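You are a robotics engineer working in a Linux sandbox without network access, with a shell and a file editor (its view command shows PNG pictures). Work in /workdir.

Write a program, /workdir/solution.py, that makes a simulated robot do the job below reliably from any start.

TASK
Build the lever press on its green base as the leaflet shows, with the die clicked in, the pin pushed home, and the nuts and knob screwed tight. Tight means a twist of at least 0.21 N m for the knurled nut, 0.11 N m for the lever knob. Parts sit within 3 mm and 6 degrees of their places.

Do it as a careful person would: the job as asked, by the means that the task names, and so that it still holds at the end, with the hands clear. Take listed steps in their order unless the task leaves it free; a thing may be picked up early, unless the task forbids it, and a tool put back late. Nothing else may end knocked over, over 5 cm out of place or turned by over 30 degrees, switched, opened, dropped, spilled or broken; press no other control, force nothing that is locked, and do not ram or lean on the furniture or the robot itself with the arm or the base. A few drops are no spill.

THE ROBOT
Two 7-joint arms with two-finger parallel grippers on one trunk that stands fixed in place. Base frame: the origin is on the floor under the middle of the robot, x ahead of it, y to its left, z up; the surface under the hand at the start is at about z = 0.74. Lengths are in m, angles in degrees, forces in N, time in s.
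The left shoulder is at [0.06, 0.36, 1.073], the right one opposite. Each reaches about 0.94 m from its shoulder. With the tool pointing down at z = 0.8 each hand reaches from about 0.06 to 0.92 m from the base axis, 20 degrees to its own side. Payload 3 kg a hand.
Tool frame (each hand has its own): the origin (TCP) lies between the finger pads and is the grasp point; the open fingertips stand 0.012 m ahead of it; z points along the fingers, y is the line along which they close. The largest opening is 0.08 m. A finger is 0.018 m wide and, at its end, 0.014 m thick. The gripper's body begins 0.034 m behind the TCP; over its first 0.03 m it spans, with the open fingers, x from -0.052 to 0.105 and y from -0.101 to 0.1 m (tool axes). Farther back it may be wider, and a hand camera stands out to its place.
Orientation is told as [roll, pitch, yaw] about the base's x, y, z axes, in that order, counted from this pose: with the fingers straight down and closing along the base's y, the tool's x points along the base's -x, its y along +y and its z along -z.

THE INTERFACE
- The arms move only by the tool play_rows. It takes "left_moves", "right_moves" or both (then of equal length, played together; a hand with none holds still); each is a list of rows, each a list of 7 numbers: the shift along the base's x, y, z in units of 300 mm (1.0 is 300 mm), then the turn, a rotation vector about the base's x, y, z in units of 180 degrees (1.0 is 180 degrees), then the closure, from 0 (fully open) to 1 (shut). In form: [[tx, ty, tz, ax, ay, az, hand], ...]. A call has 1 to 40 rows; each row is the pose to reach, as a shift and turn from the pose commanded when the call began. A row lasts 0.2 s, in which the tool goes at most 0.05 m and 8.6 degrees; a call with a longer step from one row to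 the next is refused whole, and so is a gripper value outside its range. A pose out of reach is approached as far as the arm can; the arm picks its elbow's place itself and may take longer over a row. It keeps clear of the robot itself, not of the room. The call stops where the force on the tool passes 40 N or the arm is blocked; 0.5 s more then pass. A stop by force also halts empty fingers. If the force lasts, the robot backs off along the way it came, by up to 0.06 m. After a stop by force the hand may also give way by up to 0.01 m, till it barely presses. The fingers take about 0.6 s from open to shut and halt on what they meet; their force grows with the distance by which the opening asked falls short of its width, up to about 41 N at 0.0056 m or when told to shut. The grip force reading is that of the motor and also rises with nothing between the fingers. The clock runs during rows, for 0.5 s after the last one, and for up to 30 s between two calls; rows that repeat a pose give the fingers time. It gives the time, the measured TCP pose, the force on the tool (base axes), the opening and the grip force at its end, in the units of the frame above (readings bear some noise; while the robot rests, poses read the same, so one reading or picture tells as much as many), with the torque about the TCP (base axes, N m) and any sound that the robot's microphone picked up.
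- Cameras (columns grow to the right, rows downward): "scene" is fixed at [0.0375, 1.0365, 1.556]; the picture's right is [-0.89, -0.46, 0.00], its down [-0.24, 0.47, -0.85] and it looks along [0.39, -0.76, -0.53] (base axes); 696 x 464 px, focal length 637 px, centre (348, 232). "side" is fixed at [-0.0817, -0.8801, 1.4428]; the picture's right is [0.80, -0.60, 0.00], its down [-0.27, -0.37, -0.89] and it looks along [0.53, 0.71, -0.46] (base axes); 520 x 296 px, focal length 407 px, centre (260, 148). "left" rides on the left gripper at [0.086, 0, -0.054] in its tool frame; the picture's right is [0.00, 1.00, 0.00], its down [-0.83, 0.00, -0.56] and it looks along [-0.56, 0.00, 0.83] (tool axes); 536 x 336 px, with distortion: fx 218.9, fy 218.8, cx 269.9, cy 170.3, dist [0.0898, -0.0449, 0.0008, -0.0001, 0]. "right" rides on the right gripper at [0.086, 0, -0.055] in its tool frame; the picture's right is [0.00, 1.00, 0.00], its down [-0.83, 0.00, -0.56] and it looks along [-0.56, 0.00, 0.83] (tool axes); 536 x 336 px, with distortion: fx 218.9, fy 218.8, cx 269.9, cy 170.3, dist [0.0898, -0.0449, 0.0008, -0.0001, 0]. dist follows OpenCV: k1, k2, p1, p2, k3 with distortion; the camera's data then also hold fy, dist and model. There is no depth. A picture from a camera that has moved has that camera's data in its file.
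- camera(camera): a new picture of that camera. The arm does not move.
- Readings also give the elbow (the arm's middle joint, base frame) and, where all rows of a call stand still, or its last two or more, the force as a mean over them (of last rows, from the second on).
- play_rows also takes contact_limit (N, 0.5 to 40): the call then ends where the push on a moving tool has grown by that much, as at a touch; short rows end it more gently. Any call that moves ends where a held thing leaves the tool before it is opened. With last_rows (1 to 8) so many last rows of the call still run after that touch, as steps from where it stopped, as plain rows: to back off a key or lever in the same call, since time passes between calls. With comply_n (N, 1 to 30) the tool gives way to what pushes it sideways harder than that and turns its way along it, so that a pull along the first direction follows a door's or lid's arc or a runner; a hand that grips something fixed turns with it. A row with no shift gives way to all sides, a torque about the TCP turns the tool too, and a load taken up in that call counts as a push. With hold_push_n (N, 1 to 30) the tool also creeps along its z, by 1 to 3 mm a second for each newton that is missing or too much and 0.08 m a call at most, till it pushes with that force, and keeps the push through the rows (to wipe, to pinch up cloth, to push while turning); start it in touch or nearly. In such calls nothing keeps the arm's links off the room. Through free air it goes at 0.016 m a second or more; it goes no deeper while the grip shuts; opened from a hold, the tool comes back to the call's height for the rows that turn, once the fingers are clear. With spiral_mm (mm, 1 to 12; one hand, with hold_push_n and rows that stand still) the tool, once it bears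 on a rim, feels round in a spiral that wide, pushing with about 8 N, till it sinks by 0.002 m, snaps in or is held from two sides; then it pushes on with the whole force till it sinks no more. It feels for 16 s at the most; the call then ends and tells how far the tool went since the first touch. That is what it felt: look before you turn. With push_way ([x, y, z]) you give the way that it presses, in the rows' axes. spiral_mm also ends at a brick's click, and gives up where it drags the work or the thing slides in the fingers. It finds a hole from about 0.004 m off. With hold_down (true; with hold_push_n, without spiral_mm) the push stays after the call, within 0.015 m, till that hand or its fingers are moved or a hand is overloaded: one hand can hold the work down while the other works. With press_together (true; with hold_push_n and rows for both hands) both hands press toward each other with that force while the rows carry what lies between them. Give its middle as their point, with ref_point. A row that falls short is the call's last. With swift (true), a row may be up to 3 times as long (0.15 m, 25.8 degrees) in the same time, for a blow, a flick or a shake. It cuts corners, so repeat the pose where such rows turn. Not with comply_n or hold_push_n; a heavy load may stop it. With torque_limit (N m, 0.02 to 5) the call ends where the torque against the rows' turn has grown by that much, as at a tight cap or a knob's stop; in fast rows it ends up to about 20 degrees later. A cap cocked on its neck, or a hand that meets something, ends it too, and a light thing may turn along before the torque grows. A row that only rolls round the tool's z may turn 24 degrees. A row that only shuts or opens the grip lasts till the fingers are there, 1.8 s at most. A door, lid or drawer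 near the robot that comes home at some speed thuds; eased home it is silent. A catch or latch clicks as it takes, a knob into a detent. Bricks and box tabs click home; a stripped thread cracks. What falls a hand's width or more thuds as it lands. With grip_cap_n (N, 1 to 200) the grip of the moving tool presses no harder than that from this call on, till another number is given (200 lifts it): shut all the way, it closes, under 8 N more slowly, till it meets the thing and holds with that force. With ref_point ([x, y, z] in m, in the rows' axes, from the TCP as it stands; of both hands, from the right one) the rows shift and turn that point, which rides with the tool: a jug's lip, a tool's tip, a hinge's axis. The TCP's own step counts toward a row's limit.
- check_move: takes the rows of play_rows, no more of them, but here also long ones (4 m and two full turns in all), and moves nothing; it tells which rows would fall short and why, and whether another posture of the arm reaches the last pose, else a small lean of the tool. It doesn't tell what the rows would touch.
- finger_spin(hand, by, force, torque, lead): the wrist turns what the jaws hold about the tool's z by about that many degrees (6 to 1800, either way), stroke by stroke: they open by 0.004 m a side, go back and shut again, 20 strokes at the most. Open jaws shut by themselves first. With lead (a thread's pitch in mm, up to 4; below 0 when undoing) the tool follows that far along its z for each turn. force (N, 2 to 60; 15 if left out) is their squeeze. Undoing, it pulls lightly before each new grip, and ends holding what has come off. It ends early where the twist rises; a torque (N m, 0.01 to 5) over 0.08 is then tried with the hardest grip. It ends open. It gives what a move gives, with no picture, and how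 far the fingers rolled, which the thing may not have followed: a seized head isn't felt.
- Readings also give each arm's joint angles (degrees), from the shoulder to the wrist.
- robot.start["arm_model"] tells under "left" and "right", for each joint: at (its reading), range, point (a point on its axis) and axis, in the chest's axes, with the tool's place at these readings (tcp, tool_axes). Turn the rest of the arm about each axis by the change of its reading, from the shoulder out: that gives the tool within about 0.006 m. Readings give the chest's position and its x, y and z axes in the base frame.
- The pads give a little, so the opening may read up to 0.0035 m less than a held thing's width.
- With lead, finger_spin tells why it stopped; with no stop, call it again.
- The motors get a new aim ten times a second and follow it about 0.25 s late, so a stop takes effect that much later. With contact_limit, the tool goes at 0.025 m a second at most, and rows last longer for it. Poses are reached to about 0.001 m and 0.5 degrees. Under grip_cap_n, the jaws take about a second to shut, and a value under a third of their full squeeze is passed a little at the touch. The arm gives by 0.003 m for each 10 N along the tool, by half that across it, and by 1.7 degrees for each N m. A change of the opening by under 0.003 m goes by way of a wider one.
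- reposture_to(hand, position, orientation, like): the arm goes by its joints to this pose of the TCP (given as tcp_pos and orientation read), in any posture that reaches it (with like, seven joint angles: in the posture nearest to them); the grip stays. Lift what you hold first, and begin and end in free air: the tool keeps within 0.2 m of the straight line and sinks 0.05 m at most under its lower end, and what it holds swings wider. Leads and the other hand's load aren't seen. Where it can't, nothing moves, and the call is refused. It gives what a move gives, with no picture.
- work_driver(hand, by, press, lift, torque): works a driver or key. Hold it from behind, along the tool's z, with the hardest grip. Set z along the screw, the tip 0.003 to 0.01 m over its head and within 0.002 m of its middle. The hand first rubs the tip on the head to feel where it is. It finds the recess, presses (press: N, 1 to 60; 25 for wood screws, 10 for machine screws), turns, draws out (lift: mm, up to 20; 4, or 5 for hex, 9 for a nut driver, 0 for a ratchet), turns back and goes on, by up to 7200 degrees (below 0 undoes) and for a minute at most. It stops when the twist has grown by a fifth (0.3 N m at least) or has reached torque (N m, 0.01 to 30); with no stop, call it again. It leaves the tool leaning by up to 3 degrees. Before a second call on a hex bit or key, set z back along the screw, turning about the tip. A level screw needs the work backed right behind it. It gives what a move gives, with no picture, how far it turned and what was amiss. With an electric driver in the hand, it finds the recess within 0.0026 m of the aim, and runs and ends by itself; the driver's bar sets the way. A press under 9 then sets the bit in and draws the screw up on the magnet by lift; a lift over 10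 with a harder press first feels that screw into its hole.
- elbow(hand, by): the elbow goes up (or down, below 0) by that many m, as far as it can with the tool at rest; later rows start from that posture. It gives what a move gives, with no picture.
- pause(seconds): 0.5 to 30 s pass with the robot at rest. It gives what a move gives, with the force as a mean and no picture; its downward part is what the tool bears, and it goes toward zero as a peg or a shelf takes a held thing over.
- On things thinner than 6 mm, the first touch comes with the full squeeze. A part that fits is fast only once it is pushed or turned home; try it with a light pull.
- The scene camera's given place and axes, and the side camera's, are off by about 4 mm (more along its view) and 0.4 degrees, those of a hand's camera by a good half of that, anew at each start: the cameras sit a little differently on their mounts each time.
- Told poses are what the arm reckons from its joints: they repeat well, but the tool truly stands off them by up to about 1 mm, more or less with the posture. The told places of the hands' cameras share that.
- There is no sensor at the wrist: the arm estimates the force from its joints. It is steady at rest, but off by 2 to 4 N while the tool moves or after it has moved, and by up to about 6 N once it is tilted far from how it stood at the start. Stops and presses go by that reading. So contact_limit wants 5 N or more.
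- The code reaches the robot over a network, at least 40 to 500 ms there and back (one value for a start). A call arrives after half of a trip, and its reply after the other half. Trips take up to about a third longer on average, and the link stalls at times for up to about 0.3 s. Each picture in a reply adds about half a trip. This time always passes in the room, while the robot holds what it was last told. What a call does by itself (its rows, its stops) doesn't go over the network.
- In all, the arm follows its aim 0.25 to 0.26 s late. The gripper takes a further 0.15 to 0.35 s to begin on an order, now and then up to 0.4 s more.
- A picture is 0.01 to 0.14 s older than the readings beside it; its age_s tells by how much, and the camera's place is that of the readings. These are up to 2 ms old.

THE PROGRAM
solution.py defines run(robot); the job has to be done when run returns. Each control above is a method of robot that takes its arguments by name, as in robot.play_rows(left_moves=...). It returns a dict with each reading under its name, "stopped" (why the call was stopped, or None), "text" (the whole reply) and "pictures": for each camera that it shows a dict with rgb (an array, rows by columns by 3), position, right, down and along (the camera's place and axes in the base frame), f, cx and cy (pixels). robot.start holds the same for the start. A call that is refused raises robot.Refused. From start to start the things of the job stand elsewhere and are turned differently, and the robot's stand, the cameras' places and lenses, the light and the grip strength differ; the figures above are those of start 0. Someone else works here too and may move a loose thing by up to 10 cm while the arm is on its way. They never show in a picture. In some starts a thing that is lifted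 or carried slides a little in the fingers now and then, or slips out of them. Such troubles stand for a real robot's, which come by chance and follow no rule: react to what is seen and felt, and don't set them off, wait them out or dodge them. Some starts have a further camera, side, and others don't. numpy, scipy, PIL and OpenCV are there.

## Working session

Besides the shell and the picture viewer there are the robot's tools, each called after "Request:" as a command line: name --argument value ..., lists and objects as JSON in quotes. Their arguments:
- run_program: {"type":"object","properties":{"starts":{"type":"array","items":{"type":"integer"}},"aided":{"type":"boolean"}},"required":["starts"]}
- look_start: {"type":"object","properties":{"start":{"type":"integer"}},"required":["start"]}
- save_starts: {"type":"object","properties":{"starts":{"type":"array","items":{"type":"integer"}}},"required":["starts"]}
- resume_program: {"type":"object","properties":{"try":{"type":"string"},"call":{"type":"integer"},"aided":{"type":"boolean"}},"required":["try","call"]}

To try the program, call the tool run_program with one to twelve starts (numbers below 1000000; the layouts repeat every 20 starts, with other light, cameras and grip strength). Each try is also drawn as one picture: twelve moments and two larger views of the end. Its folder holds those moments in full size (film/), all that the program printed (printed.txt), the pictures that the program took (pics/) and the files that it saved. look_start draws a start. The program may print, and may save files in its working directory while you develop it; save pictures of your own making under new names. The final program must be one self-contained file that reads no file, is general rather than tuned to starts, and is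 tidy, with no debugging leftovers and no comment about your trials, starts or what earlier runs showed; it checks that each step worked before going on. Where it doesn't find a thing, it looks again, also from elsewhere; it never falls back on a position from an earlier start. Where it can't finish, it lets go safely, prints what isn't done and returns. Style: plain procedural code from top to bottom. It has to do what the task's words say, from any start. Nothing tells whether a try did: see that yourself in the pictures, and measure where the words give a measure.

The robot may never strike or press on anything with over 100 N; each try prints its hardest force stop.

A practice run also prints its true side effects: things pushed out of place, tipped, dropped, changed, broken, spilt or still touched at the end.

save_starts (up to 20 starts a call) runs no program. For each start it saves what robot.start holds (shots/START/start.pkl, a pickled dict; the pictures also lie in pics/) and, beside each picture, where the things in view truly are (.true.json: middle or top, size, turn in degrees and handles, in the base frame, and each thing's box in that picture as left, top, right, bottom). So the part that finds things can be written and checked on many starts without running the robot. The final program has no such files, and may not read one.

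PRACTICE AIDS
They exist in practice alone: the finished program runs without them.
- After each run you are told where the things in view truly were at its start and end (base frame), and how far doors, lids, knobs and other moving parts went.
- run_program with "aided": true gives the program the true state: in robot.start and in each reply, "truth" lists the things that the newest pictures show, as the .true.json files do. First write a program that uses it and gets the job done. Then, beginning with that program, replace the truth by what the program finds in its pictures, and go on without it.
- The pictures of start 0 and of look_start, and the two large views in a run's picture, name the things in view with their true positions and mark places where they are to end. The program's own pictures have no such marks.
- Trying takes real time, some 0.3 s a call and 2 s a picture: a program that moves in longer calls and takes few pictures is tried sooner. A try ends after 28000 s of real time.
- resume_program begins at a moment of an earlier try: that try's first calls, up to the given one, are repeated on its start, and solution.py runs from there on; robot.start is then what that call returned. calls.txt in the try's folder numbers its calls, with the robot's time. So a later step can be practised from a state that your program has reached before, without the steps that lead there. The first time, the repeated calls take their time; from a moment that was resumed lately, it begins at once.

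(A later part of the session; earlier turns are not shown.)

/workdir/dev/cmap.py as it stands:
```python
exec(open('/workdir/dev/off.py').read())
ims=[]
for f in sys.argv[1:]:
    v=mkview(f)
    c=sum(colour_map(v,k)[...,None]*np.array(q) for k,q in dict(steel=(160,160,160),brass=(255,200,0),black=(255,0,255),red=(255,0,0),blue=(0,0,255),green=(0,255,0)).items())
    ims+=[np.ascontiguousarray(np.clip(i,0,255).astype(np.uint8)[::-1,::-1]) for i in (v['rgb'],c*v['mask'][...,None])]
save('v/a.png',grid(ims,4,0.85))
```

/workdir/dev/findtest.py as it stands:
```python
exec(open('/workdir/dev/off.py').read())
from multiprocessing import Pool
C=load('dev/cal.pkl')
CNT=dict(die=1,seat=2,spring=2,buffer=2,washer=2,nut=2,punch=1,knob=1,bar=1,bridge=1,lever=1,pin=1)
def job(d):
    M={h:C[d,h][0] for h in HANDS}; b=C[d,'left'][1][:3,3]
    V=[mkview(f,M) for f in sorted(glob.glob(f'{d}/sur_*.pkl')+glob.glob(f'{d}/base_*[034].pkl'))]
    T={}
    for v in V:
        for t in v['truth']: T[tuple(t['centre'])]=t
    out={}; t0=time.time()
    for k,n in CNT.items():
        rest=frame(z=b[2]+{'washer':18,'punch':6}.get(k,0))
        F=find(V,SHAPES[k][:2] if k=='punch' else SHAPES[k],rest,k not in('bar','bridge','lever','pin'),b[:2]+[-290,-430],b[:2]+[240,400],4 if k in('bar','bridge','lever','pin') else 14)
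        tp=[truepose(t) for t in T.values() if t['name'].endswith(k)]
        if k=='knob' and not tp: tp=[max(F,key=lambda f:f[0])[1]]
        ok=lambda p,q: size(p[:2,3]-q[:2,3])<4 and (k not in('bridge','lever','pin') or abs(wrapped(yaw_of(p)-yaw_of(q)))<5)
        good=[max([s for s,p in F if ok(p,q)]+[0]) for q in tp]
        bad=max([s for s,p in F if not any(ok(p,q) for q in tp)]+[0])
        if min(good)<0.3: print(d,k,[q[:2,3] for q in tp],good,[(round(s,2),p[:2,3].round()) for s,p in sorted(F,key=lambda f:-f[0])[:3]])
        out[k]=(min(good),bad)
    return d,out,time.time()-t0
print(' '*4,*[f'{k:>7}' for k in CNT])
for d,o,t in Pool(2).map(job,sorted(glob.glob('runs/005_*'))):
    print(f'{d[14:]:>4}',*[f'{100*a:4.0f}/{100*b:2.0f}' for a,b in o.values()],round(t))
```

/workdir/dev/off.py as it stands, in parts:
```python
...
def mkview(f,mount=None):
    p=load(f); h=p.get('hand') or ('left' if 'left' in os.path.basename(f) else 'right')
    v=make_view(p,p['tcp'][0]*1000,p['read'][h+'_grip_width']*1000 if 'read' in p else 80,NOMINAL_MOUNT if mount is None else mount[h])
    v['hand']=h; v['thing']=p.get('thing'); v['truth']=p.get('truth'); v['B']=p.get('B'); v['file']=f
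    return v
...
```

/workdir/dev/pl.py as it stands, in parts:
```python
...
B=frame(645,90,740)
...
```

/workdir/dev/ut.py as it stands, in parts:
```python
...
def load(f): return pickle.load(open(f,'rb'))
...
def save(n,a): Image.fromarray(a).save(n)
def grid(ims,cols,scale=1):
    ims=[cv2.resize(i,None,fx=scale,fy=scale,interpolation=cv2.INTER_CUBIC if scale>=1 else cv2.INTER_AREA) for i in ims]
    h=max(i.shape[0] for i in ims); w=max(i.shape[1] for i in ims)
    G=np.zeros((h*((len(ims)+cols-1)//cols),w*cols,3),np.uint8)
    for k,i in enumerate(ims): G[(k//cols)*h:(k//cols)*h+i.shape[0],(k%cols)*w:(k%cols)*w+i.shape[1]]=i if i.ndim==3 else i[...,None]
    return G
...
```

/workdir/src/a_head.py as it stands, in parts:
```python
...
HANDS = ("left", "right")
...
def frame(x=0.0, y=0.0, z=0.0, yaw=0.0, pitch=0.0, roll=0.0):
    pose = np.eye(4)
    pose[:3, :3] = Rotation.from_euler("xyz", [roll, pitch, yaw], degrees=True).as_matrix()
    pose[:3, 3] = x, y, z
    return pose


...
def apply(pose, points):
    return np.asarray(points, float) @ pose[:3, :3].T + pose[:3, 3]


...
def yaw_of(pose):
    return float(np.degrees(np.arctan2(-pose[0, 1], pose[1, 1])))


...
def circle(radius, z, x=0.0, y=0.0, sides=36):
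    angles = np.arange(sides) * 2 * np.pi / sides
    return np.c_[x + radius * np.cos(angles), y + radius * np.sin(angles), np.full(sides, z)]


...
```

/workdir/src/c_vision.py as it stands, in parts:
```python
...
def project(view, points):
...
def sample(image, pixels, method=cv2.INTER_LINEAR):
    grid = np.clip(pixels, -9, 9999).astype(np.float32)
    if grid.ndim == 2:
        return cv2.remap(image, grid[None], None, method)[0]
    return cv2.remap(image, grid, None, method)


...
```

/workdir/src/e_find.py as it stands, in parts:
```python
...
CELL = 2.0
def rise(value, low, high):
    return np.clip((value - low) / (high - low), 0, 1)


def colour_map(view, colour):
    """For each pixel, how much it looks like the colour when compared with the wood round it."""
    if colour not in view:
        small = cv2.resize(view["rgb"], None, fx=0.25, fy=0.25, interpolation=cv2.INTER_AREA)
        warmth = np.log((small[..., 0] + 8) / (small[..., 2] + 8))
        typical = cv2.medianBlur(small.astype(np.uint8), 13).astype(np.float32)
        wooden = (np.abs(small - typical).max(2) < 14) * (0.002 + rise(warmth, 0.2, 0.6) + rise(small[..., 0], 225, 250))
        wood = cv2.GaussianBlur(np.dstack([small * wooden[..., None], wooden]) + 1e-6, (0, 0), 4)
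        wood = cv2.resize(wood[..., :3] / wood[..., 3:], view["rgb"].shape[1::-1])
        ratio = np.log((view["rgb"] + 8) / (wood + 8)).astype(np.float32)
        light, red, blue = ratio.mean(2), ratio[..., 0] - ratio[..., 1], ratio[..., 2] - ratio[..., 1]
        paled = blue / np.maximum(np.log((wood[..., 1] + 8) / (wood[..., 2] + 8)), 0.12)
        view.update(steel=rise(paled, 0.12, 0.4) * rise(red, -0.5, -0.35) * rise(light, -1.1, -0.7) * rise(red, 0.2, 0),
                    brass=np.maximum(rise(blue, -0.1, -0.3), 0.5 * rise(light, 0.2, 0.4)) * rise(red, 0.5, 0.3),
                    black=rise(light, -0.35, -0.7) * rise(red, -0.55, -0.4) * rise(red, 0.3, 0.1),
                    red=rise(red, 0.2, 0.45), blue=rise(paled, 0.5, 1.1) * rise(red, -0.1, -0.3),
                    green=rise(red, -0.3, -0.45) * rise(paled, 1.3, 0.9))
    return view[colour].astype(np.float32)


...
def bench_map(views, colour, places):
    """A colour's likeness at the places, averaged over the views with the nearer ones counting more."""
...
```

```bash
cd /workdir; PYTHONUNBUFFERED=1 python dev/findtest.py 2>&1 | sed 's/np.float64//g; s/array//g' | grep runs; cat > /tmp/m.py <<'EOF'
exec(open('/workdir/dev/off.py').read())
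C=load('dev/cal.pkl'); ims=[]
for d in sorted(glob.glob('runs/005_*')):
    M={h:C[d,h][0] for h in HANDS}; b=C[d,'left'][1][:3,3]
    V=[mkview(f,M) for f in sorted(glob.glob(f'{d}/sur_*.pkl')+glob.glob(f'{d}/base_*[034].pkl'))]
    P=np.stack(np.meshgrid(np.arange(340,-300,-2.5),np.arange(520,-600,-2.5),0,indexing='ij'),-1)[:,:,0]+b
    tot=0;w=1e-6
    for v in V:
        px=project(v,P); s=sample(v['mask'],px)*(300/np.linalg.norm(P-v['pose'][:3,3],axis=-1))**10
        tot=tot+s[...,None]*sample(v['rgb'],px); w=w+s
    im=(tot/w[...,None]).astype(np.uint8).copy(); cv2.putText(im,d[14:],(5,20),0,0.7,(0,255,255),2); ims.append(im)
save('v/a.png',grid(ims,4))
EOF
python /tmp/m.py
```

```text
runs/005_start0 buffer [([647., -23.]), ([681., 397.]), ([734.,  -3.])] [0, (0.8805395267139038), (0.6130225054114858)] [((0.88), ([681., 397.])), ((0.63), ([530., 254.])), ((0.61), ([734.,  -2.]))]
runs/005_start12 bridge [([737.23, -90.97]), ([796.79, -55.42])] [0, (0.5587929386805998)] [((0.56), ([797., -56.])), ((0.24), ([727., 104.])), ((0.2), ([679., 154.]))]
runs/005_start2 bridge [([ 452.41, -129.66]), ([479.63, -82.19])] [(0.2432249579930687), (0.6078632204848118)] [((0.61), ([480., -81.])), ((0.24), ([ 453., -130.])), ((0.24), ([527.,  76.]))]
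```

View /workdir/v/a.png

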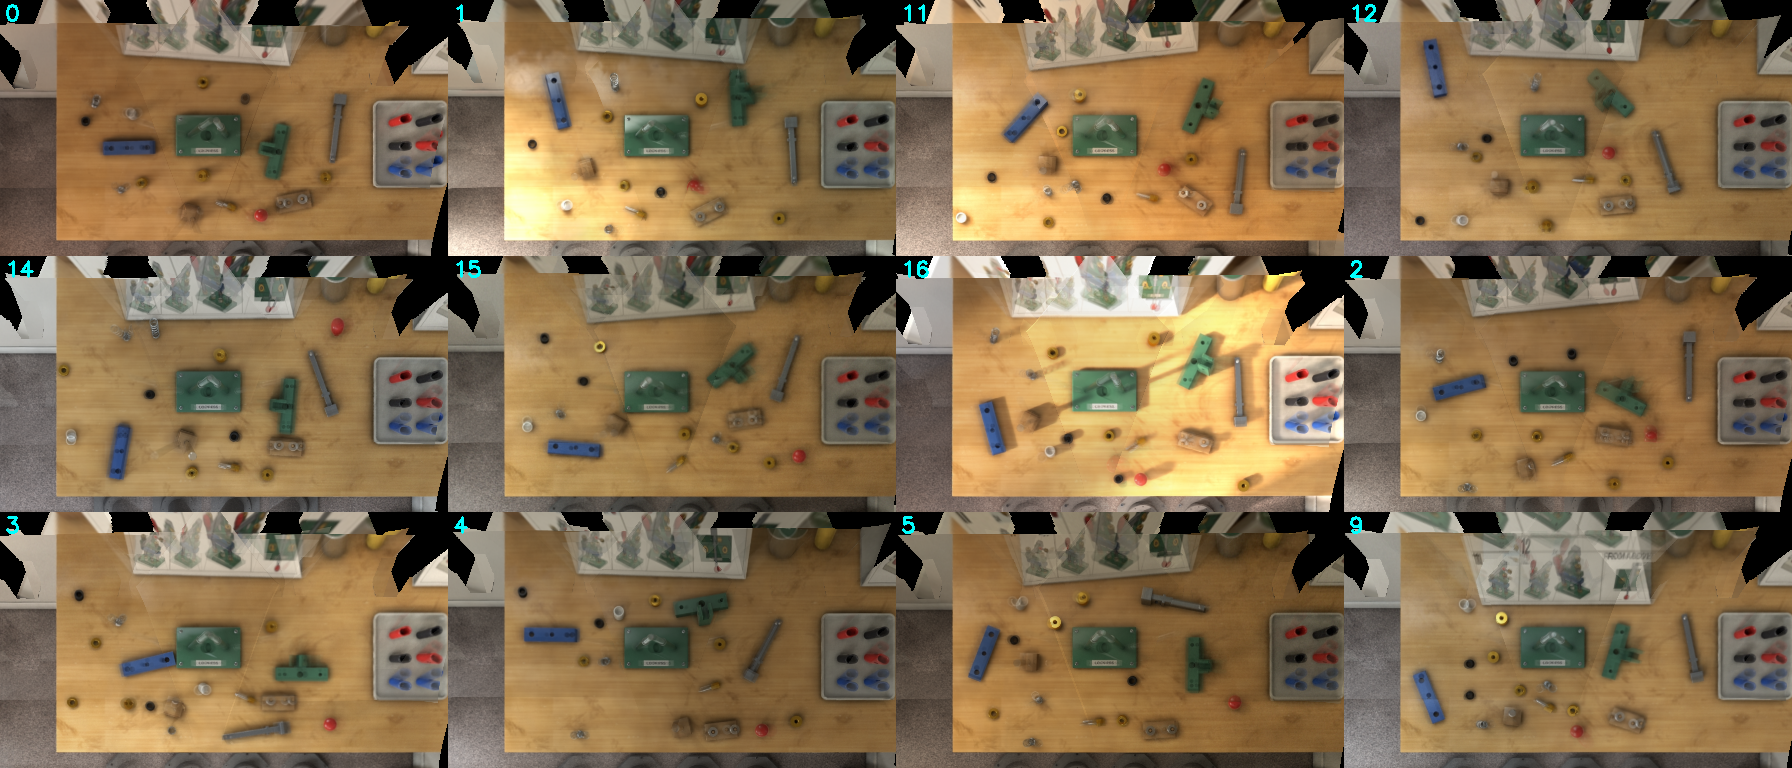

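```bash
cd /workdir && python - <<'EOF'
s=open('/workdir/src/e_find.py').read()
s=s.replace('''                    green=rise(red, -0.3, -0.45) * rise(paled, 1.3, 0.9))''','''                    green=rise(red, -0.3, -0.45) * rise(paled, 1.3, 0.9),
                    paper=np.log((view["rgb"][..., 2] + 8) / (view["rgb"][..., 0] + 8)))''')
s+='''def find_leaflet(views, base):
    """The middle of the leaflet's foot, where the wood behind the base gives way to paper, or None."""
    xs, ys = np.arange(55, 340, CELL), np.arange(-400, 400, CELL)
    paper = bench_map(views, "paper", apply(base, np.stack(np.meshgrid(xs, ys, 0.0), -1)[:, :, 0]))
    steps = np.clip(paper[:, 4:] - paper[:, :-4], -0.4, 0.4) * (paper[:, 4:] != 0)
    best = 0.1, None
    for yaw in np.arange(-25, 25.1, 0.5):
        line = np.zeros((209, 101), np.float32)
        line[np.arange(209), np.round(50 - np.tan(np.radians(yaw)) * np.arange(-104, 105)).astype(int)] = 1 / 209
        _, merit, _, (column, row) = cv2.minMaxLoc(cv2.filter2D(steps, -1, line, borderType=cv2.BORDER_CONSTANT))
        if merit > best[0]:
            best = merit, base @ frame(xs[column + 2], ys[row], 0, yaw)
    return best[1]


'''
open('/workdir/src/e_find.py','w').write(s)
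EOF
cat > /tmp/m.py <<'EOF'
exec(open('/workdir/dev/off.py').read())
C=load('dev/cal.pkl'); ims=[]; ims2=[]
for d in sorted(glob.glob('runs/005_*')):
    M={h:C[d,h][0] for h in HANDS}; B=C[d,'left'][1]; b=B[:3,3]
    V=[mkview(f,M) for f in sorted(glob.glob(f'{d}/sur_*.pkl')+glob.glob(f'{d}/base_*[0134].pkl'))]
    L=find_leaflet(V,B); print(d[14:],L[:3,3]-b,round(yaw_of(L),1))
    v=mkview(f'{d}/base_right4.pkl',M); im=np.clip(v['rgb'],0,255).astype(np.uint8)
    pts=[(0,y,z) for y in np.arange(-210,211,15) for z in (0,300)]+[(0,y,z) for y in(-210,210) for z in range(0,300,15)]
    for q in project(v,apply(L@frame(pitch=28),pts)): cv2.circle(im,tuple(np.clip(q,-99,999).round().astype(int)),1,(255,0,255),-1)
    ims.append(np.ascontiguousarray(im[::-1,::-1][:,240:]))
    if d.endswith(('start5',)):
      for z in (10,25,35,45,55,65):
        P=np.stack(np.meshgrid(np.arange(130,-150,-1.),np.arange(-380,-640,-1.),z,indexing='ij'),-1)[:,:,0]+b
        tot=0;w=1e-6
        for v in V:
            px=project(v,P); s=sample(v['mask'],px)*(300/np.linalg.norm(P-v['pose'][:3,3],axis=-1))**1
            tot=tot+s[...,None]*sample(v['rgb'],px); w=w+s
        ims2.append((tot/w[...,None]).astype(np.uint8))
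save('v/a.png',grid(ims+ims2,6))
EOF
python /tmp/m.py
```

```text
0 [189.01   3.65   0.  ] -4.1
1 [199.01  -7.66   0.  ] -4.4
11 [189.05 -25.64   0.  ] 6.6
12 [195.    -4.22   0.  ] -2.1
14 [183.    -5.93   0.  ] 0.5
15 [189.15 -39.28   0.  ] 4.7
16 [189.11  25.22   0.  ] -0.2
2 [209.    -8.05   0.  ] 5.5
3 [181.01 -19.87   0.  ] -1.0
4 [179. -12.   0.] -2.0
5 [175.    -7.95   0.  ] 5.0
9 [108.99 -38.04   0.  ] -0.0
```

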